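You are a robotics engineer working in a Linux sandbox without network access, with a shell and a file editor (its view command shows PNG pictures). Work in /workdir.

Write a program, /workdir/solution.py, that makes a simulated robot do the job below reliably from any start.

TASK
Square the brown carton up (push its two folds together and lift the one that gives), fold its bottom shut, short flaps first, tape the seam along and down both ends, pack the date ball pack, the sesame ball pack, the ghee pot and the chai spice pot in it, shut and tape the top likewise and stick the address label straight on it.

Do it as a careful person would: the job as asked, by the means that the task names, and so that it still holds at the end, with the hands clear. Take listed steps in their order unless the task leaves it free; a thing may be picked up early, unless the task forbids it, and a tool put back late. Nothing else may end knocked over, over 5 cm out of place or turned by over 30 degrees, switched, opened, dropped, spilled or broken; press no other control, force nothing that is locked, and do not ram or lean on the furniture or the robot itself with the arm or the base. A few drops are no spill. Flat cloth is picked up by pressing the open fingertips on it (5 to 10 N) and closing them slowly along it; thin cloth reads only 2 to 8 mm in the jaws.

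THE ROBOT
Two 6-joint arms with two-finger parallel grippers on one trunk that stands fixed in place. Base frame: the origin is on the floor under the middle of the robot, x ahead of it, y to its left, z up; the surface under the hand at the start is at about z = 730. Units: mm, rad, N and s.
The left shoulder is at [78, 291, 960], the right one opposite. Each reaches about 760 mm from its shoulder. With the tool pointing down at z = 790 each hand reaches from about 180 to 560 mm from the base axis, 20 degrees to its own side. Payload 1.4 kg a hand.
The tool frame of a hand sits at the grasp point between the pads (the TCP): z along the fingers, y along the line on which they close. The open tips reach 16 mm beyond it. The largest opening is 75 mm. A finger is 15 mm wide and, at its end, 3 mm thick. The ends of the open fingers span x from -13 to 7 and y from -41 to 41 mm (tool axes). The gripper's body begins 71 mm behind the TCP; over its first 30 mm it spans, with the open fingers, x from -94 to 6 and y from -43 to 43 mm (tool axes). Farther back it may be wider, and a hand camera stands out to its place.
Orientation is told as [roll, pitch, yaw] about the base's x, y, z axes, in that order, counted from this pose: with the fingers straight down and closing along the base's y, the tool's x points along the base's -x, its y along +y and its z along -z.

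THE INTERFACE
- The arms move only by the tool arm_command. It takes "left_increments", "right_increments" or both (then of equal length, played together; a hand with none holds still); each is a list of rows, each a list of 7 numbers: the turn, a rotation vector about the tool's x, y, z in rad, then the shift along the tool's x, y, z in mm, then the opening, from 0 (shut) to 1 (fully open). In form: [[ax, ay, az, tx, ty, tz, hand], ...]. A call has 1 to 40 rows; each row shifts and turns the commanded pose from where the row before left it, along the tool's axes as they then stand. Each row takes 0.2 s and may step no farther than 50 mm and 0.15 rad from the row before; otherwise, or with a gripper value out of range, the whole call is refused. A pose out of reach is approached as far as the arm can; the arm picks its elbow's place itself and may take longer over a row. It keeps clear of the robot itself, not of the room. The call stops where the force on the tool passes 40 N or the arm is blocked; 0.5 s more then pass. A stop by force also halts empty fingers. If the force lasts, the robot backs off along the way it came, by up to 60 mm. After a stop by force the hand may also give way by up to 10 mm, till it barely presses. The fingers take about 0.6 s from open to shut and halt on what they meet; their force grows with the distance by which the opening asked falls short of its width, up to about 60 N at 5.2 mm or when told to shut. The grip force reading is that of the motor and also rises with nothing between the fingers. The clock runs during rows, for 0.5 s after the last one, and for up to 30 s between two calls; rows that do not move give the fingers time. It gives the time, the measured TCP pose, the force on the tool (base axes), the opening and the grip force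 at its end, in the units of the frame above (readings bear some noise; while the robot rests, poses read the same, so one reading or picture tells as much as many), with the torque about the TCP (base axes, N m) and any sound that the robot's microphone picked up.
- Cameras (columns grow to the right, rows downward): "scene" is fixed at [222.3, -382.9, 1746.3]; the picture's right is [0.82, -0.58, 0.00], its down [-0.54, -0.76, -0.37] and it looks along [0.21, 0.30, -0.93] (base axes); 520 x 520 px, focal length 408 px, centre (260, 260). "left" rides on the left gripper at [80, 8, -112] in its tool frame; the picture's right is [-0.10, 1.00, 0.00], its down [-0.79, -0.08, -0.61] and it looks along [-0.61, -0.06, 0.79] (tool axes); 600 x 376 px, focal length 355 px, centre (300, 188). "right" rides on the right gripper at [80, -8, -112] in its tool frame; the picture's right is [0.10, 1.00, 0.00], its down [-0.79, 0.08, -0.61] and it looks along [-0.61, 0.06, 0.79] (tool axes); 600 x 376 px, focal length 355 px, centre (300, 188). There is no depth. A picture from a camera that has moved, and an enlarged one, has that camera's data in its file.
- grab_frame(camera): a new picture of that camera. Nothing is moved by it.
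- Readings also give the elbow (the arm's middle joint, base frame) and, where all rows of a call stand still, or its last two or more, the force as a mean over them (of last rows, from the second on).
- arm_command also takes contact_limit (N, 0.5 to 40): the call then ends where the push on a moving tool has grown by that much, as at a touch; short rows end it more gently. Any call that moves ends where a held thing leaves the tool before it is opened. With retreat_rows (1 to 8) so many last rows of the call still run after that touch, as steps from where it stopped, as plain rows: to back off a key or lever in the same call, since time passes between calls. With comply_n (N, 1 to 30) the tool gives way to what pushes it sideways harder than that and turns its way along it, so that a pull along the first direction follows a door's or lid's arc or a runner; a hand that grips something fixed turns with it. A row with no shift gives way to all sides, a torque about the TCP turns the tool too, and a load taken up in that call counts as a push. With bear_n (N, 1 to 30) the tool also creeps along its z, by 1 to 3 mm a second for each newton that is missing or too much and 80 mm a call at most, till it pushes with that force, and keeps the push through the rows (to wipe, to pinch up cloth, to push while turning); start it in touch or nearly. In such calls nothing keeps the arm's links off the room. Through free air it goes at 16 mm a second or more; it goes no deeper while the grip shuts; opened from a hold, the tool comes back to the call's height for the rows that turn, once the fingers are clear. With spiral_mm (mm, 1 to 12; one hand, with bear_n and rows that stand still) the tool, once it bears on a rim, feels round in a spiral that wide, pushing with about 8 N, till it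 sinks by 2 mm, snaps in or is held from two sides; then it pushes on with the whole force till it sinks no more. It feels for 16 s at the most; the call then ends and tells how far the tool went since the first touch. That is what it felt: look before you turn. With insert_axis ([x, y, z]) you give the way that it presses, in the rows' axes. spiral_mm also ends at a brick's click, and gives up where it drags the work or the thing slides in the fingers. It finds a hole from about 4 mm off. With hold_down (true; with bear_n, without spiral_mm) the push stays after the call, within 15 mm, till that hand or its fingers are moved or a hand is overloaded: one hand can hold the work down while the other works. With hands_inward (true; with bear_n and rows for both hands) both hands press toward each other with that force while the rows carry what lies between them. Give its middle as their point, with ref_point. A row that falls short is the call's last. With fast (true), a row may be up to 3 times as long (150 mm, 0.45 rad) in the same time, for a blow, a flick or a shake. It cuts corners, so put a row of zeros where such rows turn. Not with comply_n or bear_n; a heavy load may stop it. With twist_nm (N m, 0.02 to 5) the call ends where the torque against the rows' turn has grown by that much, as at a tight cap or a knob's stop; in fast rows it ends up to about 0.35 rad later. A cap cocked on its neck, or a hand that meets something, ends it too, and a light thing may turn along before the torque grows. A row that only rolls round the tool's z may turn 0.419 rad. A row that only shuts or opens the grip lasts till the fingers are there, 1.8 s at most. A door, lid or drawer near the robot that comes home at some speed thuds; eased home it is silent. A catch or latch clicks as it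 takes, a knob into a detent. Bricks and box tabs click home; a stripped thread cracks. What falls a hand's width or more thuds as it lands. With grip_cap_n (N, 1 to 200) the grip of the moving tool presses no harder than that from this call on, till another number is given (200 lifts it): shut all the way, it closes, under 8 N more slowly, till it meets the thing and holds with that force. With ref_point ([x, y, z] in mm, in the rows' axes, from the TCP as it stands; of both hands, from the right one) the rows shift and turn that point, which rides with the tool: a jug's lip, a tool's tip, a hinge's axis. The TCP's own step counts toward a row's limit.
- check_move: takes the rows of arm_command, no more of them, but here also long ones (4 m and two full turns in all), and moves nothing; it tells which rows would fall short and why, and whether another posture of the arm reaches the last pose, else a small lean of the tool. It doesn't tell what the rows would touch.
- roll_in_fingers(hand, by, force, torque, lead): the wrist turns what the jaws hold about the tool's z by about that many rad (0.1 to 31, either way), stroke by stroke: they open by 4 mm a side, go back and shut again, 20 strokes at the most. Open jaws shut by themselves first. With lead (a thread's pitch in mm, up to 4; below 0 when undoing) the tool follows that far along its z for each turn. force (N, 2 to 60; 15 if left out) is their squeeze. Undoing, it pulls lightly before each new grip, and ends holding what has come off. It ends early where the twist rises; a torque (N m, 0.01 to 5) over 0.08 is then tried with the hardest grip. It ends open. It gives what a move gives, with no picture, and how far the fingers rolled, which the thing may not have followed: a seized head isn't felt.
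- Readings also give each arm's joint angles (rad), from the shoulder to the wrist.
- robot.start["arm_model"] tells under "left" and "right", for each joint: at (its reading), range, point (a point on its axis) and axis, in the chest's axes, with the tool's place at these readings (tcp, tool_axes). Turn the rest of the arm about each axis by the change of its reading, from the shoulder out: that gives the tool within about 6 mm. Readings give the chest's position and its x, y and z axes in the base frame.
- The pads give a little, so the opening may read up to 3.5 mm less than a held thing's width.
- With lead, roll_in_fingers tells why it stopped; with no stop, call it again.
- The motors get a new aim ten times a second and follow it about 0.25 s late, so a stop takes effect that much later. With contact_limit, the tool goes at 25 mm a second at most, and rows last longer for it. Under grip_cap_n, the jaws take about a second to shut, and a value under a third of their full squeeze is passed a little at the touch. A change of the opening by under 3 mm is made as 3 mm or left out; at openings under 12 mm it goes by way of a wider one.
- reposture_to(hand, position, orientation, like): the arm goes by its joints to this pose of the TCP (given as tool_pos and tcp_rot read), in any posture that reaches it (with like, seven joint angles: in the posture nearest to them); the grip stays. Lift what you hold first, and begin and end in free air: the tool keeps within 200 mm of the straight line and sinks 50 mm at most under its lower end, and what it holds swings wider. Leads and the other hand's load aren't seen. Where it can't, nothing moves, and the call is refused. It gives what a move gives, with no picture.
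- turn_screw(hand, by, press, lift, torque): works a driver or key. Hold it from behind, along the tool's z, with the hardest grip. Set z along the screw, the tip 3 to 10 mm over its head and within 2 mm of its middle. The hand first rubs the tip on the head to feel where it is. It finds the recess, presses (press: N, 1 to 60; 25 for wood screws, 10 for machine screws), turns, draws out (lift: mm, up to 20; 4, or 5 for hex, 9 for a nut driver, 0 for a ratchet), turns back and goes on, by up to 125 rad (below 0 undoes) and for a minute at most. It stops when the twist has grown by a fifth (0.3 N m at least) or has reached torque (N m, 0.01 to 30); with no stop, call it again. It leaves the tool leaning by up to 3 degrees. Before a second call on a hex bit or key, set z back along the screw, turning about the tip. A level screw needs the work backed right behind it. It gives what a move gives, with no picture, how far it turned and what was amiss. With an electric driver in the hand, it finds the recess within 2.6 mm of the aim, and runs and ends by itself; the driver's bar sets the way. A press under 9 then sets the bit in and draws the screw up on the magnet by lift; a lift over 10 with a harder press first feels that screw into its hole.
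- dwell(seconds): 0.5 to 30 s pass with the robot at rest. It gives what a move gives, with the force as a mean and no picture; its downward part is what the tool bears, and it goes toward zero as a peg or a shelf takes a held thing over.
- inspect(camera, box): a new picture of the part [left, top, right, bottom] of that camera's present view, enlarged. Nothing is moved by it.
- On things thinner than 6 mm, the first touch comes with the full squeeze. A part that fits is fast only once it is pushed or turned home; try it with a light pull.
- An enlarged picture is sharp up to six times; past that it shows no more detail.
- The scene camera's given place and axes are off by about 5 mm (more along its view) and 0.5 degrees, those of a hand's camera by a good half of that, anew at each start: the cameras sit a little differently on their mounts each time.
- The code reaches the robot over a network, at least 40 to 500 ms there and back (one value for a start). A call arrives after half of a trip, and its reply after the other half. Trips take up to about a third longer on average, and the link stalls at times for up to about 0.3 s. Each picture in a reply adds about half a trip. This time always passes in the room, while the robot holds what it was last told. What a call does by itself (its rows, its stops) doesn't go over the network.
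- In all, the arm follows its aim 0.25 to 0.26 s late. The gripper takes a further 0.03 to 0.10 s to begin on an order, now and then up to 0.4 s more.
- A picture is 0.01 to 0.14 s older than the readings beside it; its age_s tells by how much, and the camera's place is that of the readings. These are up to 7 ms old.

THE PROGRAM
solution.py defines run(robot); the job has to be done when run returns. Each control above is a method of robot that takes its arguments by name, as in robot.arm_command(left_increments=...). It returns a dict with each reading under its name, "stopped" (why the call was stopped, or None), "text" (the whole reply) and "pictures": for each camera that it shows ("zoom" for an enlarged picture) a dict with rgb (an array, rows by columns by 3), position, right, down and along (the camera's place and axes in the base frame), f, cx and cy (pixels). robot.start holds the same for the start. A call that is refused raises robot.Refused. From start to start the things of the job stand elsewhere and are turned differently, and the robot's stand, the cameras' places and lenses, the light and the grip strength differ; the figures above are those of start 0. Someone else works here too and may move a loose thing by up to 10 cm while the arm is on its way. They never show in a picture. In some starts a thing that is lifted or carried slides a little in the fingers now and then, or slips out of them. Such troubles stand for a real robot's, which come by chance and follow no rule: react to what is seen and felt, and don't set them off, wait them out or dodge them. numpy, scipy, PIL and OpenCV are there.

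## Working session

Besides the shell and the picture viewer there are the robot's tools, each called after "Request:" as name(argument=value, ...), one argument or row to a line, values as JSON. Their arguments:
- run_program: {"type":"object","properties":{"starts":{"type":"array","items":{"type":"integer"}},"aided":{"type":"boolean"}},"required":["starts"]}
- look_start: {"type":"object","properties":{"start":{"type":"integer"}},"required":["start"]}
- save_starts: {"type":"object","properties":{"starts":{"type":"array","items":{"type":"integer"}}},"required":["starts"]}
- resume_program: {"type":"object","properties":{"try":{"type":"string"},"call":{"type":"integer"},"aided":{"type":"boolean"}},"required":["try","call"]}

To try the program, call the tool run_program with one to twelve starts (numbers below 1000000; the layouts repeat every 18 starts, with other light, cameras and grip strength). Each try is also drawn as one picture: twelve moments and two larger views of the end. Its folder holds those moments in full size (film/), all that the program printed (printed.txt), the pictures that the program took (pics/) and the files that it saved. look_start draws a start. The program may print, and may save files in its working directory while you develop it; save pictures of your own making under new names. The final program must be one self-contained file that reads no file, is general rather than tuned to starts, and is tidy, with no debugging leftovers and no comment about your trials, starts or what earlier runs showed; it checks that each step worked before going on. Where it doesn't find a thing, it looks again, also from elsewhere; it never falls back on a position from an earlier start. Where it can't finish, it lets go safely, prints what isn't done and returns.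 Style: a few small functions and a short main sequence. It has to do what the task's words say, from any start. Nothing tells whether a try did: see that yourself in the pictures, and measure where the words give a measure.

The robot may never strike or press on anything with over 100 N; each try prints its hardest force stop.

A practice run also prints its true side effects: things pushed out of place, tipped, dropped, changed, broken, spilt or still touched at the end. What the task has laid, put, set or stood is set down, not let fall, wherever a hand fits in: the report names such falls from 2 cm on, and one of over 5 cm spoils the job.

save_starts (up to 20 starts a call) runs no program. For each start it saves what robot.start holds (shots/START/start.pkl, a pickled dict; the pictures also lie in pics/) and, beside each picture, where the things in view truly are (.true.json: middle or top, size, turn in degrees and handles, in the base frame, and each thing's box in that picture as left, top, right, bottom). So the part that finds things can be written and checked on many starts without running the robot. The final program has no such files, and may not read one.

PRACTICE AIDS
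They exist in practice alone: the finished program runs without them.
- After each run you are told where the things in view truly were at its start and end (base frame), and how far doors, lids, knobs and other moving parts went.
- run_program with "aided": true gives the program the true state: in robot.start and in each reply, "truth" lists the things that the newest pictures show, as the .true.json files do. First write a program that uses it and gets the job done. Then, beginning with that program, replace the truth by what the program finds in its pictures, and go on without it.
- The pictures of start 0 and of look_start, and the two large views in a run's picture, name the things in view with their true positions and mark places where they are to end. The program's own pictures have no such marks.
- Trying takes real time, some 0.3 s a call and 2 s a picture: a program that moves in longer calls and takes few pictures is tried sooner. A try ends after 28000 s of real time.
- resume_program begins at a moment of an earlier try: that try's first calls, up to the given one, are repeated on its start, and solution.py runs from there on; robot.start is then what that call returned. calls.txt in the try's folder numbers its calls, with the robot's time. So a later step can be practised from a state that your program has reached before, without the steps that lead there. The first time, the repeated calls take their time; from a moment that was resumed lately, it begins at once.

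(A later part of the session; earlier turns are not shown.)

```bash
cd /workdir && cat src/e_look.py src/f_square.py
```

```text
# ---------------------------------------------------------------- looking

def viewpoints(bot, arm, marks, normals, count):
    """Poses as unlike each other as can be, from which the hand's camera sees some of the marks."""
    rng = np.random.default_rng(0)
    p, R = rng.uniform((220, -600, 850), (560, 350, 1060), (24000, 3)), rng.choice(TURNS, 24000)
    at, axes = arm.camera(p - R @ arm.point, R)
    rays = marks - at[:, None]
    x, y, z = np.moveaxis(rays @ axes, -1, 0)
    seen = (abs(x) < .7 * z) & (-.42 * z < y) & (y < abs(x) * .5 - .2 * z) & (z < 620) & (dot(unit(rays), normals) < -.5)
    good = (seen.sum(1) >= 5) & (arm.margin(p, R) > .15)
    good[good] = arm.slack(R[good], p[good], bot.boxes(), others=bot.other(arm) + [0, 0, 0, 25]) > 30
    if not good.any():
        raise Failed(f'the {arm.hand} camera cannot be brought to see')
    p, R, seen = p[good], R[good], seen[good]
    traits = np.column_stack([solve(arm.side, p - R @ arm.point, R) * [2, 2, 2, 1, 1, .6], seen @ marks / seen.sum(1)[:, None] / 300])
    chosen = [seen.sum(1).argmax()]
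    while len(chosen) < count:
        chosen.append((cdist(traits, traits[chosen]).min(1) * np.minimum(seen.sum(1), 12) ** .3).argmax())
    tour = [chosen.pop(0)]
    while chosen:
        tour.append(chosen.pop(cdist(traits[tour[-1:], :6], traits[chosen, :6]).argmin()))
    return zip(p[tour], R[tour])


def glance(bot, shapes, arms, reach, turn):
    """Fit the shapes that a thing may have to new pictures, with the arms where they are. True if it is found."""
    name = shapes[0].name
    covered = [b for other in ('leaflet', 'label') if other in bot.things and name not in (other, 'carton') for b in bot.things[other].boxes()]
    bot.views = [bot.scene_view(np.vstack([shape.corners() for shape in shapes]), np.max(reach) + 15, covered), *map(bot.hand_view, arms)]
    pose, _, sure, shape = max(((*fit(bot.views, shape, reach, turn or shape.turn), shape) for shape in shapes), key=lambda found: found[1])
    if sure > 1:
        shape.pose, bot.things[name] = pose, shape
    return sure > 1


def locate(bot, *shapes, arms=(), reach=110, turn=None):
    """Find a thing near where it was; else with the arms out of the way; else with a hand's camera, further off."""
    thing, wide = shapes[0], np.maximum(reach, 190)
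    if glance(bot, shapes, arms, reach, turn):
        return bot.things[thing.name]
    bot.park()
    if glance(bot, shapes, (), wide, turn):
        return bot.things[thing.name]
    arm = bot.left if thing.centre[1] > -100 else bot.right
    marks = thing.centre + np.column_stack([*grid(*[np.linspace(-100, 100, 5)] * 2), np.zeros(25)])
    for p, R in viewpoints(bot, arm, marks, EZ, 5):
        bot.travel(arm, p, R, 1)
        if glance(bot, shapes, [arm], wide, turn):
            return bot.things[thing.name]
    raise Failed(f'the {thing.name} is not to be seen')


def approach(bot, thing, plan):
    """Bring the hands to the start of a plan, made anew whenever the thing turns out to have been moved."""
    for _ in range(4):
        plans, before = plan(), thing.pose
        bot.start(plans)
        locate(bot, thing, arms=plans)
        turn = Rz((thing.pose[3] - before[3] + 90) % 180 - 90)
        if norm(thing.centre - before[:3]) < 12 and turn[0, 0] > .99 and all(norm(arm.goal[0] - ways[0]['p']) < 1 for arm, ways in plans.items()):
            for way in itertools.chain(*plans.values()):
                way['p'], way['R'] = thing.centre + turn @ (way['p'] - before[:3]), turn @ way['R']
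            return plans
    raise Failed(f'the {thing.name} does not stay in its place')


def flap_angle(views, carton, kind, side):
    """The angle at which a flap of the end that is being shut is seen."""
    angles, scores = np.arange(-8, 124, 2), []
    for angle in angles:
        judge = Judge(views, [plate_face(carton.plate(1, kind, side, angle))], carton.plates({(1, kind, side): angle}), carton.pose, 3)
        scores.append(judge.scores(carton.pose[None])[0])
    return angles[np.argmax(scores)]


# ---------------------------------------------------------------- calibration

def lens_rays(view, pixels):
    return np.concatenate([(pixels - view.middle) / view.f, np.ones_like(pixels[..., :1])], -1)


class Print:
    """A printed flat face as the scene camera saw it, to be found again by the hands' cameras."""

    def __init__(self, view, corners):
        self.view, self.centre, self.corners = view, corners.mean(0), corners
        a, b = corners[0] - corners[3], corners[0] - corners[1]
        self.normal = unit(np.cross(a, b))
        self.normal *= np.sign(self.normal @ (view.position - self.centre))
        pitch = min(max(norm(a), norm(b)) / 220, 1)
        x, y = np.meshgrid(*(np.arange(-norm(side) / 2 - 90, norm(side) / 2 + 90, pitch) for side in (a, b)))
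        self.points = self.centre + x[..., None] * unit(a) + y[..., None] * unit(b)
        inside = (abs(x) < norm(a) / 2 - 6 * pitch) & (abs(y) < norm(b) / 2 - 6 * pitch)
        self.image, free = self.flatten(view)
        mask = cv2.erode(free, np.ones((21, 21))) * inside
        self.keys = cv2.SIFT_create().detectAndCompute(self.image, mask)
        corners = cv2.goodFeaturesToTrack(self.image, 80, .02, 14, mask=mask)
        self.spots = np.zeros((0, 2), int) if corners is None else corners[:, 0].astype(int)

    def flatten(self, view):
        return view.sample(cv2.cvtColor(view.picture['rgb'], cv2.COLOR_RGB2GRAY), self.points), view.sample(view.free, self.points)

    def match(self, view):
        """Rays of the scene camera and of this view to the same spots of the print; None if it is not in view."""
        image, free = self.flatten(view)
        keys = cv2.SIFT_create().detectAndCompute(image, free)
        if min(len(keys[0]), len(self.keys[0])) < 8:
            return None
        pairs = np.float32([(self.keys[0][a.queryIdx].pt, keys[0][a.trainIdx].pt) for a, b in
                            cv2.BFMatcher().knnMatch(self.keys[1], keys[1], 2) if a.distance < .85 * b.distance])
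        warp, agree = cv2.findHomography(pairs[:, 0], pairs[:, 1], cv2.RANSAC, 3) if len(pairs) >= 8 else (None, None)
        if warp is None or agree.sum() < 7:
            return None
        pixels = cv2.warpPerspective(np.float32(view.project(self.points)), warp, image.shape[::-1], borderValue=(-9, -9),
                                     flags=cv2.INTER_LINEAR | cv2.WARP_INVERSE_MAP)
        image = cv2.remap(cv2.cvtColor(view.picture['rgb'], cv2.COLOR_RGB2GRAY), pixels, None, cv2.INTER_CUBIC)
        mine, its = (blur(np.log(np.float32(i) + 8), 1.3) - blur(np.log(np.float32(i) + 8), 5) for i in (self.image, image))
        pairs = []
        for x, y in self.spots:
            alike = cv2.matchTemplate(its[y - 19:y + 20, x - 19:x + 20], mine[y - 13:y + 14, x - 13:x + 14], cv2.TM_CCOEFF_NORMED)
            _, best, _, (i, j) = cv2.minMaxLoc(alike)
            if best > .8 and 0 < i < 12 and 0 < j < 12:
                dx, dy = ((c - a) / (4 * b - 2 * a - 2 * c + 1e-9) for a, b, c in (alike[j, i - 1:i + 2], alike[j - 1:j + 2, i]))
                at = (x + i - 6 + dx, y + j - 6 + dy)
                pairs.append((self.view.project(self.points[y, x]), [cv2.getRectSubPix(c, (1, 1), at)[0, 0] for c in cv2.split(pixels)]))
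        pairs = np.float32(pairs)
        agree = cv2.findHomography(pairs[:, 0], pairs[:, 1], cv2.RANSAC, 1)[1] if len(pairs) >= 10 else None
        if agree is None or agree.sum() < 10:
            return None
        pairs = pairs[agree[:, 0] > 0]
        pairs = pairs[np.linspace(0, len(pairs) - 1, 12).astype(int)]
        return lens_rays(self.view, pairs[:, 0]), lens_rays(view, pairs[:, 1])


ARM_SPREAD = np.r_[[.05] * 6, [12] * 3, [.017] * 2, [3] * 3, [.007] * 3]
SCENE_SPREAD = np.r_[[6] * 3, [.01] * 3]
LEAFLET_SPREAD = 15, .03, .005


def adjust(bot, prints, matches):
    """Fit the errors of both arms and of the scene camera to the matches. Returns the typical miss in pixels."""
    spread = np.r_[SCENE_SPREAD, ARM_SPREAD, ARM_SPREAD, LEAFLET_SPREAD]

    def misses(x):
        bot.scene_error, bot.left.errors, bot.right.errors, sheet = np.split(x * spread, (6, 23, 40))
        eye, axes = bot.scene_camera(bot.scene)
        centres, normals = np.array([(p.centre, p.normal) for p in prints]).transpose(1, 0, 2)
        centres[0] += sheet[0] * EX
        normals[0] = rot([0, sheet[2], sheet[1]]) @ normals[0]
        found = []
        for arm in bot.arms:
            q, k, far, near = map(np.array, zip(*matches[arm]))
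            rays = far @ axes.T
            points = eye + rays * (dot(centres[k] - eye, normals[k])[:, None] / dot(rays, normals[k, None]))[..., None]
            at, turn = arm.camera(*arm.tool(q))
            local = (points - at[:, None]) @ turn
            found.append(355 * (local / local[..., 2:] - near)[..., :2].reshape(len(q), -1))
        return np.sqrt((np.vstack(found) ** 2).mean(1, keepdims=True)), np.vstack(found)

    x = np.zeros(len(spread))
    for doubt in (60, 15, 4, 1.5, 1.5):
        weights = .5 / (1 + (misses(x)[0] / doubt) ** 2)
        x = least_squares(lambda x: np.append(weights * misses(x)[1], x), x, max_nfev=4).x
    return np.median(misses(x)[0])


def calibrate(bot):
    """Show the leaflet, the label and the packs to the hands' cameras, and work out where the hands truly are."""
    tops = [bot.things[name].corners()[-4:] for name in ('leaflet', 'label', *GOODS[:2])]
    prints = [Print(bot.scene_view(corners, 30), corners) for corners in tops]
    marks = [(p.centre + a * (p.corners[0] - p.corners[3]) + b * (p.corners[0] - p.corners[1]), p.normal) for p in prints
             for a in np.linspace(-.36, .36, 5) for b in (np.linspace(-.36, .33, 4) if p is prints[0] else [0])]
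    matches = {arm: [] for arm in bot.arms}
    for arm in bot.arms:
        arm.grip = 0
        for p, R in viewpoints(bot, arm, *map(np.array, zip(*marks)), 14):
            bot.travel(arm, p, R)
            view = bot.hand_view(arm)
            matches[arm] += [(arm.q, k, *rays) for k, rays in enumerate(p.match(view) for p in prints) if rays]
        bot.park(arm)
    if min(map(len, matches.values())) < 6 or adjust(bot, prints, matches) > 2:
        raise Failed('the cameras do not agree')
    for arm in bot.arms:
        arm.goal = arm.pose()


GOODS = 'date ball pack', 'sesame ball pack', 'ghee pot', 'chai spice pot'


def survey(bot):
    """Find everything roughly, calibrate on it, and then find it closely."""
    bot.room.update(low=box((600, 0, 780), (760, 1400, 90)), high=box((760, -330, 870), (400, 560, 280)))
    bot.park()
    for thing in (leaflet(), address_label(), ball_pack(GOODS[0], 'purple'), ball_pack(GOODS[1], 'orange')):
        locate(bot, thing, reach=(300, 500))
    del bot.room['high']
    bot.room['low'] = box((600, 0, 760), (800, 1400, 60))
    calibrate(bot)
    for thing in bot.things.values():
        locate(bot, thing, reach=28, turn=5)
    packs = np.mean([bot.things[name].centre[:2] for name in GOODS[:2]], 0)
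    for thing, near, reach in ((flat_carton(), (420, -230), 190), (tape_gun(), (420, -550), 190), (order_board(), packs, 110),
                               (pot(GOODS[2], 'cream', 42, .07), packs, 230), (pot(GOODS[3], 'green', 38, .04), packs, 230)):
        thing.pose[:2] = near
        locate(bot, thing, reach=reach)
    del bot.room['low']
    bot.gun_home = bot.things['tape gun'].pose


# ---------------------------------------------------------------- squaring and turning the carton

LYING = Rx(-90)              # the bottom flaps point at the robot
PINCH = 5


def finger(side, opening):
    return TIP + [0, side * (opening / 2 + 1.5), 0]


def orient_pair(plans, steady=3):
    """Orient two hands that work at the same time, each out of the other's way."""
    first, second = plans
    for way, mate in zip(plans[first], plans[second]):
        home = unit(unit((shoulder(second.side) - mate['p']) * [1, 1, 0]) + EZ)
        way['others'] = [(*(mate['p'] + d * home), d / 4 - 15) for d in (30, 70, 120, 180)]
    for arm, other in ((first, second), (second, first), (first, second)):
        orient(arm, plans[arm], steady=steady)
        for way, mate in zip(plans[other], plans[arm]):
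            way['others'] = arm.room(mate['p'], mate['R'], mate['force'], mate.get('grip'))
    return plans


def squaring_ways(bot):
    """The left hand stands on the table and backs one fold. The right one presses the other toward it and leads it up and over.

    Each bears with a corner of a fingertip at the very height of its crease; higher or lower, the push holds the carton shut."""
    carton, (left, right) = bot.carton, bot.arms
    along, boxes, first = -carton.axes[:, 1], bot.boxes('carton', 'table'), carton.angle
    fold = np.append(carton.centre[:2], TABLE + 4) - 192 * along
    left.use([3, -6, 16])
    right.use([3, -20, 16])
    stops = [(19, 90, first, 0, 0), (19, 8, first, 0, 0), (12, 0, first, 0, 0), (4, 0, first, 0, 0), (0, 0, first, 1, 0), (0, 0, first, 6, 0)]
    stops += [(0, 0, *stop) for stop in ((8, 11, .3), (8, 25, .3), (10, 11, .5), (20, 11, 1.5), (32, 11, 2), (45, 9, 2), (58, 8, 2.5),
                                         (75, 10, 2), (86, 12, 2), *((a, 10, 1.5) for a in (95, 105, 115, 125, 130))) if stop[0] > first]
    stops += [(0, 0, *stop) for stop in ((120, 6, .8), (110, 5, .5), (100, 4, 0), (90, 3, 0))]
    plans, leans = {left: [], right: []}, np.arange(0, 31, 5)
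    for off, height, angle, press, lift in stops:
        at, spoke = fold + height * EZ, arc(angle, along, EZ)
        force = lift * arc(angle, EZ, -along) - press * spoke
        for arm, p, push, tilt in ((left, at, -.8 * (force @ along) * along - 16 * (height == 0) * EZ, -20),
                                   (right, at + (220 + off) * along + 150 * spoke + .4 * EZ, force, np.interp(angle, (35, 75), (20, 0)))):
            plans[arm].append(dict(p=p, force=push, bear=along * (press > 0), grip=(40 if arm is right else 6) / 75, boxes=boxes, angle=angle,
                                   cost=abs(leans - 5) / 30, turns=carton.axes @ Rx(tilt) @ Ry(-leans) @ DOWN))
    del plans[left][-9:]
    for arm, ways in plans.items():
        orient(arm, ways, steady=30)
    return plans


def feel_table(bot, plans):
    """Touch the table beside each fold, and correct the heights of the plans by it."""
    bot.follow({arm: ways[1:2] for arm, ways in plans.items()}, 2)
    bot.move({arm: [dict(p=ways[1]['p'] - (10, 17)[arm is bot.right] * EZ, force=-4 * EZ, grip=ways[1]['grip'] * (1, 1.4)[arm is bot.right])]
              for arm, ways in plans.items()}, 3)
    for arm, ways in plans.items():
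        tcp, R = arm.tool()
        lowest = min((tcp + R @ (x, y * (arm.opening / 2 + 3), 16))[2] for x in (-9, 3) for y in (1, -1))
        for way in ways:
            way['p'] = way['p'] + np.clip(lowest - TABLE, -12, 12) * EZ
    bot.move({arm: ways[1 + (arm is bot.left):][:1] for arm, ways in plans.items()}, 5)


def lead_fold(bot, plans, step=5):
    """Go on while the fold stays in the right hand's fingers."""
    if not bot.move(plans, step) or norm(bot.right.pose()[0] - bot.right.goal[0]) > 45:
        raise Failed('the fold slips from the fingers')
    return norm(bot.right.pose()[0] - bot.left.pose()[0])


def push_open(bot, higher):
    left, right = bot.arms
    plans = approach(bot, bot.carton, lambda: squaring_ways(bot))
    flat, along = bot.carton.angle == FLAT, -bot.carton.axes[:, 1]
    feel_table(bot, plans if flat else {left: plans[left]})
    for way in plans[right][:8]:
        way['p'] = way['p'] + higher * EZ
    bot.follow({right: plans[right][1 + flat:5]}, .7, 4)

    def go(first, last, step=5):
        return lead_fold(bot, {arm: ways[first:last] for arm, ways in plans.items()}, step)
    done = 5
    if flat:
        span, done = go(5, 7), 11
        go(7, 9, 25)
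        if go(9, done) > span - 5:
            bot.move({arm: [ways[k] for k in (9, 6, 4, 2)] for arm, ways in plans.items()}, 5)
            raise Failed('the fold does not give')
    for k in range(done, len(plans[left])):
        go(k, k + 1)
    bot.go(left, 6, p=left.goal[0] - 15 * along + 12 * EZ, force=0)
    bot.go(left, p=left.goal[0] - 45 * along + 110 * EZ)
    bot.park(left)
    for way in plans[right][-9:]:
        lead_fold(bot, {right: [way]})
    bot.go(right, 3, p=right.goal[0] + 25 * EZ + 15 * along, force=0)


def square(bot):
    """Creases spring back, so the carton is led far beyond square; where it does not stay so, again."""
    for higher in (0, 1.5, -1.5, 0, 3):
        try:
            push_open(bot, higher)
        except Failed as trouble:
            print('Squaring:', trouble)
        withdraw(bot)
        shapes = [Tube(angle) for angle in (FLAT, *range(14, 95, 8))]
        for shape in shapes:
            shape.pose = bot.carton.pose
        carton = locate(bot, *shapes, reach=70, turn=20)
        if carton.angle > 75:
            middle = carton.centre + carton.axes @ (75 * EY + 76 * arc(carton.angle, -EY, EZ))
            bot.things['carton'] = Carton([*middle[:2], TABLE + 79, carton.pose[3] + 90], LYING)
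            return
    raise Failed('the carton does not stay square')


def best_spot(bot, half, yaws, cost):
    """The pose (x, y, yaw) that leaves room around a carton of this half size and suits the left hand."""
    x, y, yaw = grid(range(360, 500, 10), range(-330, -95, 10), yaws)
    centres = np.column_stack([x, y, TABLE + 0 * x])
    rim = samples([(rectangle(0 * EZ, half[0] * EX, half[1] * EY), None)], 40)[0] @ Rz(yaw).transpose(0, 2, 1) + centres[:, None]
    tight = sum(np.maximum(-gaps(np.dstack([rim + h * EZ, r + 0 * rim[..., 0]]), bot.boxes('carton', 'table')).min(1), 0)
                for h, r in ((6, 15), (70, 35)))
    best = np.argmin(norm(centres - shoulder(1), axis=1) + 1.5 * np.maximum(405 - x, 0) + 8 * tight + cost(centres, yaw))
    return x[best], y[best], yaw[best]


def pinch_ways(bot, stops, room):
    """A fingertip's corner on each end wall, so that the carton can swing between them. Stops: (middle, yaw, force)."""
    stops = [(*stops[0][:2], 0, 28), (*stops[0][:2], 0, 6), *((*stop, 0) for stop in stops), (*stops[-1][:2], 0, 26)]
    plans = {}
    for arm in bot.arms:
        arm.use(TIP)
        plans[arm] = []
        for middle, yaw, force, off in stops:
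            out = arm.side * Rz(yaw)[:, 0]
            flush = np.maximum(.2 - abs(out @ TURNS)[:, :2].min(1), 0)
            plans[arm].append(dict(p=middle + (114 + off) * out, force=-force * out, bear=out * (force > 0), grip=0, out=out, cost=10 * flush + 3 * np.maximum(abs(TURNS[:, :, 2] @ out) - .6, 0),
                                   boxes=bot.boxes('carton') + [box(middle, (220, *room), Rz(yaw))]))
    for way in itertools.chain(*orient_pair(plans, steady=20).values()):
        way['p'] = way['p'] + way['R'] @ (np.sign(way['out'] @ way['R']) * [6, 3, 0])
    return plans


def lead(bot, stops, room):
    """Pinch the carton and lead it through the stops that a function of its pose gives."""
    plans = approach(bot, bot.carton, lambda: pinch_ways(bot, stops(bot.carton), room))
    bot.follow({arm: ways[1:2] for arm, ways in plans.items()}, 1.5)
    gain, spans = 1, []
    for pair in list(zip(*plans.values()))[2:-1]:
        held = bot.move({arm: [dict(way, force=gain * way['force'])] for arm, way in zip(plans, pair)}, 6)
        spans.append(norm(bot.left.pose()[0] - bot.right.pose()[0]))
        if not held or spans[-1] < spans[0] - 10:
            break
        torque, lever = np.vstack([arm.effort(-way['out']) for arm, way in zip(plans, pair)]).T
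        gain = np.clip(gain + .6 * (1 - torque @ lever / (lever @ lever) / norm(pair[0]['force'])), .6, 1.5)
    for off in (1, 26):
        bot.move({arm: [dict(p=way['p'] + off * way['out'], force=0)] for arm, way in zip(plans, pair)}, 6)


def between(a, b, count):
    return [(pose[:3], pose[3], PINCH) for pose in np.linspace(a, b, count)]


def drag(bot, x, y, yaw, room=(160, 260)):
    """Slide the carton over the table."""
    carton = bot.carton
    goal = np.array([x, y, carton.pose[2], yaw])
    lead(bot, lambda _: between(carton.pose, goal, 3 + int(abs(yaw - carton.pose[3]) / 12)), room)
    carton.pose = goal
    bot.park()
    locate(bot, carton, reach=50, turn=15)


def lay_ready(bot):
    """Bring the lying carton to where both hands can work on it."""
    drag(bot, *best_spot(bot, (114, 126), range(85, 126, 8), lambda centres, yaw: abs(yaw - 110)), room=(255, 160))


def stand_up(bot):
    """Lift the lying carton near its bottom end, so that it hangs bottom up, and stand it where it is to be taped."""
    x, y, yaw = bot.station

    def stops(carton):
        start = np.append(carton.at(0, 0, 22), carton.pose[3])
        high, over = start + [*(-15 * carton.axes[:2, 2]), 106, 0], np.array([x, y, TABLE + 178, yaw])
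        return between(start, high, 5) + between(high, over, 4)[1:] + [(np.array([x, y, TABLE + z]), yaw, 4) for z in (160, 148)]
    lead(bot, stops, (290, 290))
    bot.carton.pose, bot.carton.stance = np.array([x, y, TABLE + 126, yaw]), np.eye(3)
    bot.park()
    locate(bot, bot.carton, reach=50, turn=20)


def turn_over(bot):
    """Lift the carton below and beside its middle: its shut end swings down."""
    x, y, yaw = bot.station

    def stops(carton):
        start, side = np.append(carton.at(0, -16, -36), carton.pose[3]), Rz(yaw)[:, 1]
        edge = np.array([x, y, TABLE]) - 78 * side
        landing = [edge + 130 * arc(a, EZ, side) + h * EZ for a, h in ((8, 22), (12, -1), (24, -2), (36, -2), (46, -2))]
        high = start + [0, 0, 78, 0]
        return between(start, high, 5) + between(high, np.r_[landing[0][:2], high[2], yaw], 3)[1:] + [(p, yaw, PINCH) for p in landing]
    lead(bot, stops, (290, 290))
    bot.things['carton'] = carton = Carton([x, y, TABLE + 52, yaw], np.eye(3))
    carton.angles.update({flap: 90. for flap in carton.angles if flap[0] < 0})
    bot.park()
    locate(bot, carton, reach=60, turn=20)


def straighten(bot):
    """Bring the standing carton back to its station if it has strayed."""
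    for _ in range(2):
        miss = np.subtract(bot.station, bot.carton.pose[[0, 1, 3]])
        if norm(miss[:2]) > 18 or abs(miss[2]) > 4:
            drag(bot, *(bot.station + np.clip(miss, -3, 3)))
```

```bash
cd /workdir && cat src/g_fold.py src/h_gun.py
```

```text
# ---------------------------------------------------------------- folding

def flap_way(bot, kind, side, angle, radius, force=0, shift=0, off=5, grip=0, both=False):
    """A fingertip on a flap's outer face."""
    carton = bot.carton
    crease, along, normal = carton.flap(kind, side, angle)
    folded = {(1, kind, s): angle for s in ((1, -1) if both else (side,))}
    return dict(p=carton.centre + crease + radius * along + shift * carton.axes[:, 1 - kind] + off * normal,
                force=-force * normal, grip=grip, boxes=bot.boxes('carton') + carton.boxes(folded))


def straddle(carton, side, tilts, lean=0):
    """Tool axes whose fingers close across the carton, the +y finger toward one long wall."""
    return carton.axes @ Rz(90 - 90 * side) @ Rx(-lean) @ Ry(-np.array(tilts)) @ DOWN


def back_off(bot, *arms, by=50):
    bot.relax(*arms)
    bot.move({arm: [dict(p=arm.goal[0] - by * arm.goal[1][:, 2])] for arm in arms}, 15)


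def withdraw(bot):
    """Take the hands off whatever they touch, and park."""
    for arm in bot.arms:
        arm.goal = arm.pose()
    back_off(bot, *(arm for arm in bot.arms if arm.goal[0][2] < 950), by=40)
    bot.park()


def crease_short_flap(bot, pusher):
    """Bend a short flap in while the other hand pins the lying carton. Between the long flaps it keeps the carton square."""
    carton, holder = bot.carton, bot.right if pusher is bot.left else bot.left

    def plan():
        for arm in bot.arms:
            arm.use(TIP)
        tilt, yaw = grid(range(0, 43, 6), range(-180, 180, 15))
        top, turns = carton.at(45 * holder.side, -79, 0), Rz(yaw) @ Ry(-tilt) @ DOWN
        pin = [dict(p=top + h * EZ, force=-f * EZ, bear=EZ * (f > 0), grip=.7, boxes=bot.boxes(), turns=turns,
                    cost=tilt / 25) for h, f in ((45, 0), (5, 0), (0, 8), (0, 18))]
        orient(holder, pin, steady=50)
        others = holder.room(pin[-1]['p'], pin[-1]['R'], pin[-1]['force'], .7)
        push = [dict(flap_way(bot, SHORT, pusher.side, a, 55, min(2.3 * i, 4.5), 20, 4 if i else 25), others=others)
                for i, a in enumerate((0, 0, 12, 24, 36, 48, 60, 72))]
        orient(pusher, push)
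        return {holder: pin, pusher: push}
    plans = approach(bot, carton, plan)
    bot.follow({holder: plans[holder][1:]})
    pin, along = plans[holder][-1], pusher.side * carton.axes[:, 0]
    bot.follow({pusher: plans[pusher][1:], holder: [dict(p=pin['p'] + 6 * along, force=pin['force'] - .4 * (way['force'] @ along) * along, bear=EZ)
                                                    for way in plans[pusher][1:]]})
    bot.relax(pusher)
    bot.move({pusher: [dict(way, force=0) for way in plans[pusher][-2::-1]]}, 15)
    back_off(bot, holder)
    carton.angles[1, SHORT, pusher.side] = 36
    bot.park()


def fold_short_flaps(bot):
    """Fold both at once; a crease springs back, so they go far beyond level."""
    carton = bot.carton

    def plan():
        plans, start = {}, max(min(carton.angles[1, SHORT, side] for side in (1, -1)) - 8, 0)
        for arm, end in ((bot.left, 100), (bot.right, 160)):
            arm.use(TIP)
            angles = [start, start, *np.linspace(start + 6, 98, 8), *np.linspace(98, end, 5)[1:]]
            plans[arm] = [flap_way(bot, SHORT, arm.side, a, 55, min(2 * i, 4.5), off=5 if i else 24, both=True)
                          for i, a in enumerate(angles)]
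        return orient_pair(plans)
    plans = approach(bot, carton, plan)
    bot.follow({arm: ways[1:] for arm, ways in plans.items()})
    bot.relax(*plans)
    bot.move({arm: [dict(way, force=0) for way in ways[:4:-1]] for arm, ways in plans.items()}, 12)
    back_off(bot, *plans)
    carton.angles.update({(1, SHORT, 1): 56, (1, SHORT, -1): 92})


LONG_ANGLES = 0, 0, 8, 18, 30, 45, 60, 75, 88


def fold_near_flap(bot):
    """The left hand holds its short flap down and backs the far wall, while the right one folds the near long flap."""
    carton, (left, right) = bot.carton, bot.arms

    def plan():
        left.use(finger(-1, 62))
        brace = [dict(flap_way(bot, SHORT, 1, a, 35, f, -15, off, 62 / 75), boxes=bot.boxes('carton'))
                 for a, f, off in ((60, 0, 30), (60, 0, 30), (65, 1, 4), (85, 3, 3), (102, 5, 3))]
        orient(left, brace, straddle(carton, -1, range(30, 65, 5)))
        for way, back in zip(brace, (75, 0)):
            way['p'] = way['p'] - back * way['R'][:, 2] - 8 * carton.axes[:, 1]
        return {left: brace}
    bot.park(right)
    brace, across = approach(bot, carton, plan)[left], carton.axes[:, 1]
    bot.follow({left: brace[1:]})
    carton.angles[1, SHORT, 1] = 100
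    right.use(finger(-1, 66))
    near = [dict(flap_way(bot, LONG, 1, a, 57, min(3 * i, 7), 62, 4 if i else 22, 66 / 75), others=bot.other(right))
            for i, a in enumerate(LONG_ANGLES)]
    orient(right, near, straddle(carton, 1, range(-30, 45, 5), 20))
    bot.start({right: near})
    bot.follow({right: near[1:], left: [dict(force=brace[-1]['force'] - (way['force'] @ across) * across) for way in near[1:]]})
    carton.angles[1, LONG, 1] = 88


def fold_far_flap(bot):
    """The right hand holds the near flap down and backs the near wall, while the left one folds the far long flap."""
    carton, (left, right) = bot.carton, bot.arms
    across = carton.axes[:, 1]
    right.trim = np.zeros(6)
    for radius in (50, 43, 36):
        right.use(finger(-1, radius + 8))
        bot.go(right, 4, **flap_way(bot, LONG, 1, 90, radius, 11, 62, 2, (radius + 8) / 75))
    bot.relax(left)
    bot.go(left, p=left.goal[0] - 95 * left.goal[1][:, 2] - 6 * across)
    carton.angles[1, SHORT, 1] = 88
    left.use(TIP)
    far = [flap_way(bot, LONG, -1, a, 60, min(2.6 * i, 7.5), 62, 5 if i else 24) for i, a in enumerate(LONG_ANGLES)]
    brace = [dict(force=-11 * EZ - (way['force'] @ across) * across, bear=EZ) for way in far]
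    for way, mate in zip(far, brace):
        way['others'] = right.room(*right.goal, mate['force'])
    orient(left, far)
    bot.start({left: far})
    bot.follow({left: far[1:], right: brace[1:]})
    bot.relax(left, right)
    bot.move({arm: [dict(p=arm.goal[0] + 65 * EZ - 30 * arm.side * across)] for arm in bot.arms}, 10)
    carton.angles.update({(1, LONG, side): 46 for side in (1, -1)})


# ---------------------------------------------------------------- picking and placing

def hold(arm, thing, at, turn):
    """Note that the TCP holds a thing at this point of it, with these axes."""
    balls = thing.balls()
    arm.grasp = at, turn
    arm.held = np.column_stack([(balls[:, :3] - at) @ turn, balls[:, 3]])
    arm.mass, arm.centre = thing.mass, (thing.heavy - at) @ turn


def let_go(arm):
    arm.mass, arm.held = 0, np.zeros((0, 4))


BUTT, ROLL, ROLLER = np.array([[-143, -16.5, 0], [35.5, 8.5, 0], [141.5, -50.5, 0]])
FOREHAND = np.array([-52, -16.5, -2]), Ry(-45) @ DOWN
BACKHAND = np.array([-44, -16.5, -2]), Ry(-14) @ Rz(180) @ DOWN


def pick_gun(bot, at, turn):
    right, gun = bot.right, bot.things['tape gun']
    right.use(np.zeros(3))
    ways = approach(bot, gun, lambda: {right: [dict(p=gun.centre + gun.axes @ at + h * EZ, R=gun.axes @ turn, grip=55 / 75)
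                                               for h in (75, 25, 0)]})[right]
    bot.follow({right: ways[1:]}, 1.5, 12)
    bot.go(right, grip=0)
    if not 17 < right.opening < 26:
        raise Failed('the tape gun is not in the fingers')
    del bot.things[gun.name]
    hold(right, gun, at, turn)
    right.force, right.trim = 9.81 * gun.mass * -EZ, np.zeros(6)
    bot.go(right, 10, p=ways[-1]['p'] + 30 * EZ, force=0)
    bot.go(right, p=ways[-1]['p'] + 90 * EZ)
    return gun


def place_gun(bot, gun, pose):
    right, (at, turn) = bot.right, bot.right.grasp
    gun.pose = pose
    p = gun.centre + gun.axes @ at
    right.use(np.zeros(3))
    bot.travel(right, p + 70 * EZ, gun.axes @ turn)
    bot.follow({right: [dict(p=p + 12 * EZ)]}, 1.5, 12)
    bot.go(right, 4, p=p - 2 * EZ)
    let_go(right)
    bot.go(right, 4)
    bot.go(right, grip=55 / 75)
    bot.go(right, 15, p=p + 80 * EZ)
    bot.things[gun.name] = gun


def clear_gun(bot):
    """Make room for the right hand beside the flat carton."""
    gun = bot.things['tape gun']
    lack = 72 - gaps(np.append(gun.centre + gun.axes @ ROLL, 55), bot.carton.boxes())
    if lack > 14:
        place_gun(bot, pick_gun(bot, *FOREHAND), gun.pose - lack * np.append(bot.carton.axes[:, 1], 0))


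def turn_gun(bot):
    """The wrist cannot take the gun backhand as it lies; lay it anew where it can."""
    right, gun = bot.right, bot.things['tape gun']
    right.use(np.zeros(3))
    dx, dy, yaw = grid(range(-80, 21, 20), range(-20, 131, 20), range(20, 90, 5))
    axes = Rz(yaw)
    centres = gun.centre + gun.axes @ ROLL + np.column_stack([dx, dy, 0 * dx]) - axes @ ROLL
    cost = np.hypot(dx, dy) / 150 + yaw / 100
    for at, turn in (FOREHAND, BACKHAND):
        hold(right, gun, at, turn)
        for h in (0, 90):
            p, R = centres + axes @ at + h * EZ, axes @ turn
            cost += risk(right.margin(p, R), right.slack(R, p, bot.boxes(gun.name, 'table')) - 25 - 50 * (h == 0))
    let_go(right)
    place_gun(bot, pick_gun(bot, *FOREHAND), np.append(centres[cost.argmin()], yaw[cost.argmin()]))


def return_gun(bot):
    place_gun(bot, pick_gun(bot, *FOREHAND), bot.gun_home)


# ---------------------------------------------------------------- taping

LEG = 48
TAPE_IN = ((-160, -LEG, 184), (-134, -LEG, 184), (-126, -LEG, 184, (2, 0)), *((-126, z, 184, (5, 0)) for z in (-LEG, -28, -8)),
           (-126, 6, 182, (.5, 0)), (-122, 18, 178), (-102, 17, 172), (-102, 12, 172, (0, -2)),
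           *((x, 12, 170, (0, -8)) for x in (-102, -75, -45, -20)))
TAPE_OUT = (*((x, 12, 165 - x / 4, (0, -7)) for x in (10, 40, 70, 102)), (104, 12, 140, (0, -1)), (118, 16, 136), (132, 10, 130),
            (132, -8, 126), (126, -8, 124, (-2, 0)), *((126, z, 124, (-4.5, 0)) for z in (-8, -28, -LEG)),
            (126, -LEG, 124, (-1, 0)), (140, -LEG, 124))
TAPE_OFF = (165, 5 - LEG, 128), (195, 20 - LEG, 132), (220, 45 - LEG, 136)


def gun_way(centre, axes, x, z, pitch, push=(0, 0)):
    """The roller's axle over the seam: x from the carton's middle, z from its top; the push along both."""
    force = axes @ [push[0], 0, push[1]]
    return dict(p=centre + axes @ [x, 0, HALF_HEIGHT + z], R=axes @ frame(arc(pitch, EZ, -EX), EY) @ BACKHAND[1],
                force=force, bear=force / max(norm(push), 1e-9))


def choose_station(bot):
    """Where the carton is to stand: the gun must get round it, and the left hand into it."""
    right = bot.right
    hold(right, bot.things['tape gun'], *BACKHAND)
    right.use((ROLLER - BACKHAND[0]) @ BACKHAND[1])

    def cost(centres, yaw):
        total = 2 * np.maximum(heading((shoulder(1) - centres).T) + 3 - yaw, 0) ** 2 + abs(yaw - 130)
        for stop, z in itertools.product((TAPE_IN[0], TAPE_IN[3], TAPE_IN[10], TAPE_OUT[3], TAPE_OUT[11]), (52, 126)):
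            way = gun_way(centres + z * EZ, Rz(yaw), *stop)
            total += 15 * risk(right.margin(way['p'], way['R'], way['force']),
                               right.slack(way['R'], way['p'], bot.boxes('carton', 'tape gun', 'table')))
        return total
    bot.station = np.array(best_spot(bot, (114, 79), range(120, 143, 2), cost))
    let_go(right)


def hold_flaps(bot, others):
    """Press both long flaps shut with the left hand's open fingers."""
    carton, left = bot.carton, bot.left
    left.use(TIP)
    ways = [dict(p=carton.at(60, 0, HALF_HEIGHT + h), force=-f * EZ, bear=EZ * (f > 0), grip=g / 75, boxes=bot.boxes('carton'), others=others)
            for h, f, g in ((70, 0, 75), (40, 1, 75), (25, 6, 66), (12, 12, 54), (0, 18, 46))]
    orient(left, ways, straddle(carton, -1, range(20, 70, 5)), 50)
    return {left: ways}


def press_top(bot, others):
    """Hold the carton down with the left hand's shut fingers, beside the seam."""
    carton, left = bot.carton, bot.left
    x, y, k = grid((25, 60), (-62,), range(len(TURNS)))
    way = dict(p=carton.centre + np.column_stack([x, y, HALF_HEIGHT + 1 + 0 * x]) @ carton.axes.T, turns=TURNS[k.astype(int)],
               force=-13 * EZ, bear=EZ, grip=0, boxes=bot.boxes(), others=others)
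    orient(left, [way])
    bot.travel(left, way['p'] + 25 * EZ, way['R'], 0)
    bot.follow({left: [dict(p=way['p'] + 4 * EZ), dict(way, force=-6 * EZ), way]})


def tape_seam(bot):
    """Up the right end, along the seam and down the left end; then draw the gun off, which cuts the tape."""
    carton, (left, right) = bot.carton, bot.arms
    bot.park(left)
    gun = pick_gun(bot, *BACKHAND)
    right.use((ROLLER - right.grasp[0]) @ right.grasp[1])

    def ways(stops):
        return [gun_way(carton.centre, carton.axes, *stop) for stop in stops]

    def swept(stops):
        return np.vstack([balls for way in ways(stops) for balls in (
            right.room(way['p'], way['R'], way['force']), [*(way['p'] + way['R'] @ BACKHAND[1].T @ (BUTT - ROLLER)), 45])])
    bot.follow({left: approach(bot, carton, lambda: hold_flaps(bot, swept(TAPE_IN[-2:])))[left][1:]})
    carton.angles.update({(1, kind, side): 90 for kind in (SHORT, LONG) for side in (1, -1)})
    bot.heard = []
    bot.start({right: ways(TAPE_IN)})
    bot.follow({right: ways(TAPE_IN)}, 3, 5)
    back_off(bot, left, by=80)
    press_top(bot, swept(TAPE_OUT[1::2]))
    bot.follow({right: ways(TAPE_OUT)}, 3, 5)
    back_off(bot, left)
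    bot.park(left)
    bot.follow({right: ways(TAPE_OFF)}, 5)
    place_gun(bot, gun, gun.pose)
    bot.park(right)
```

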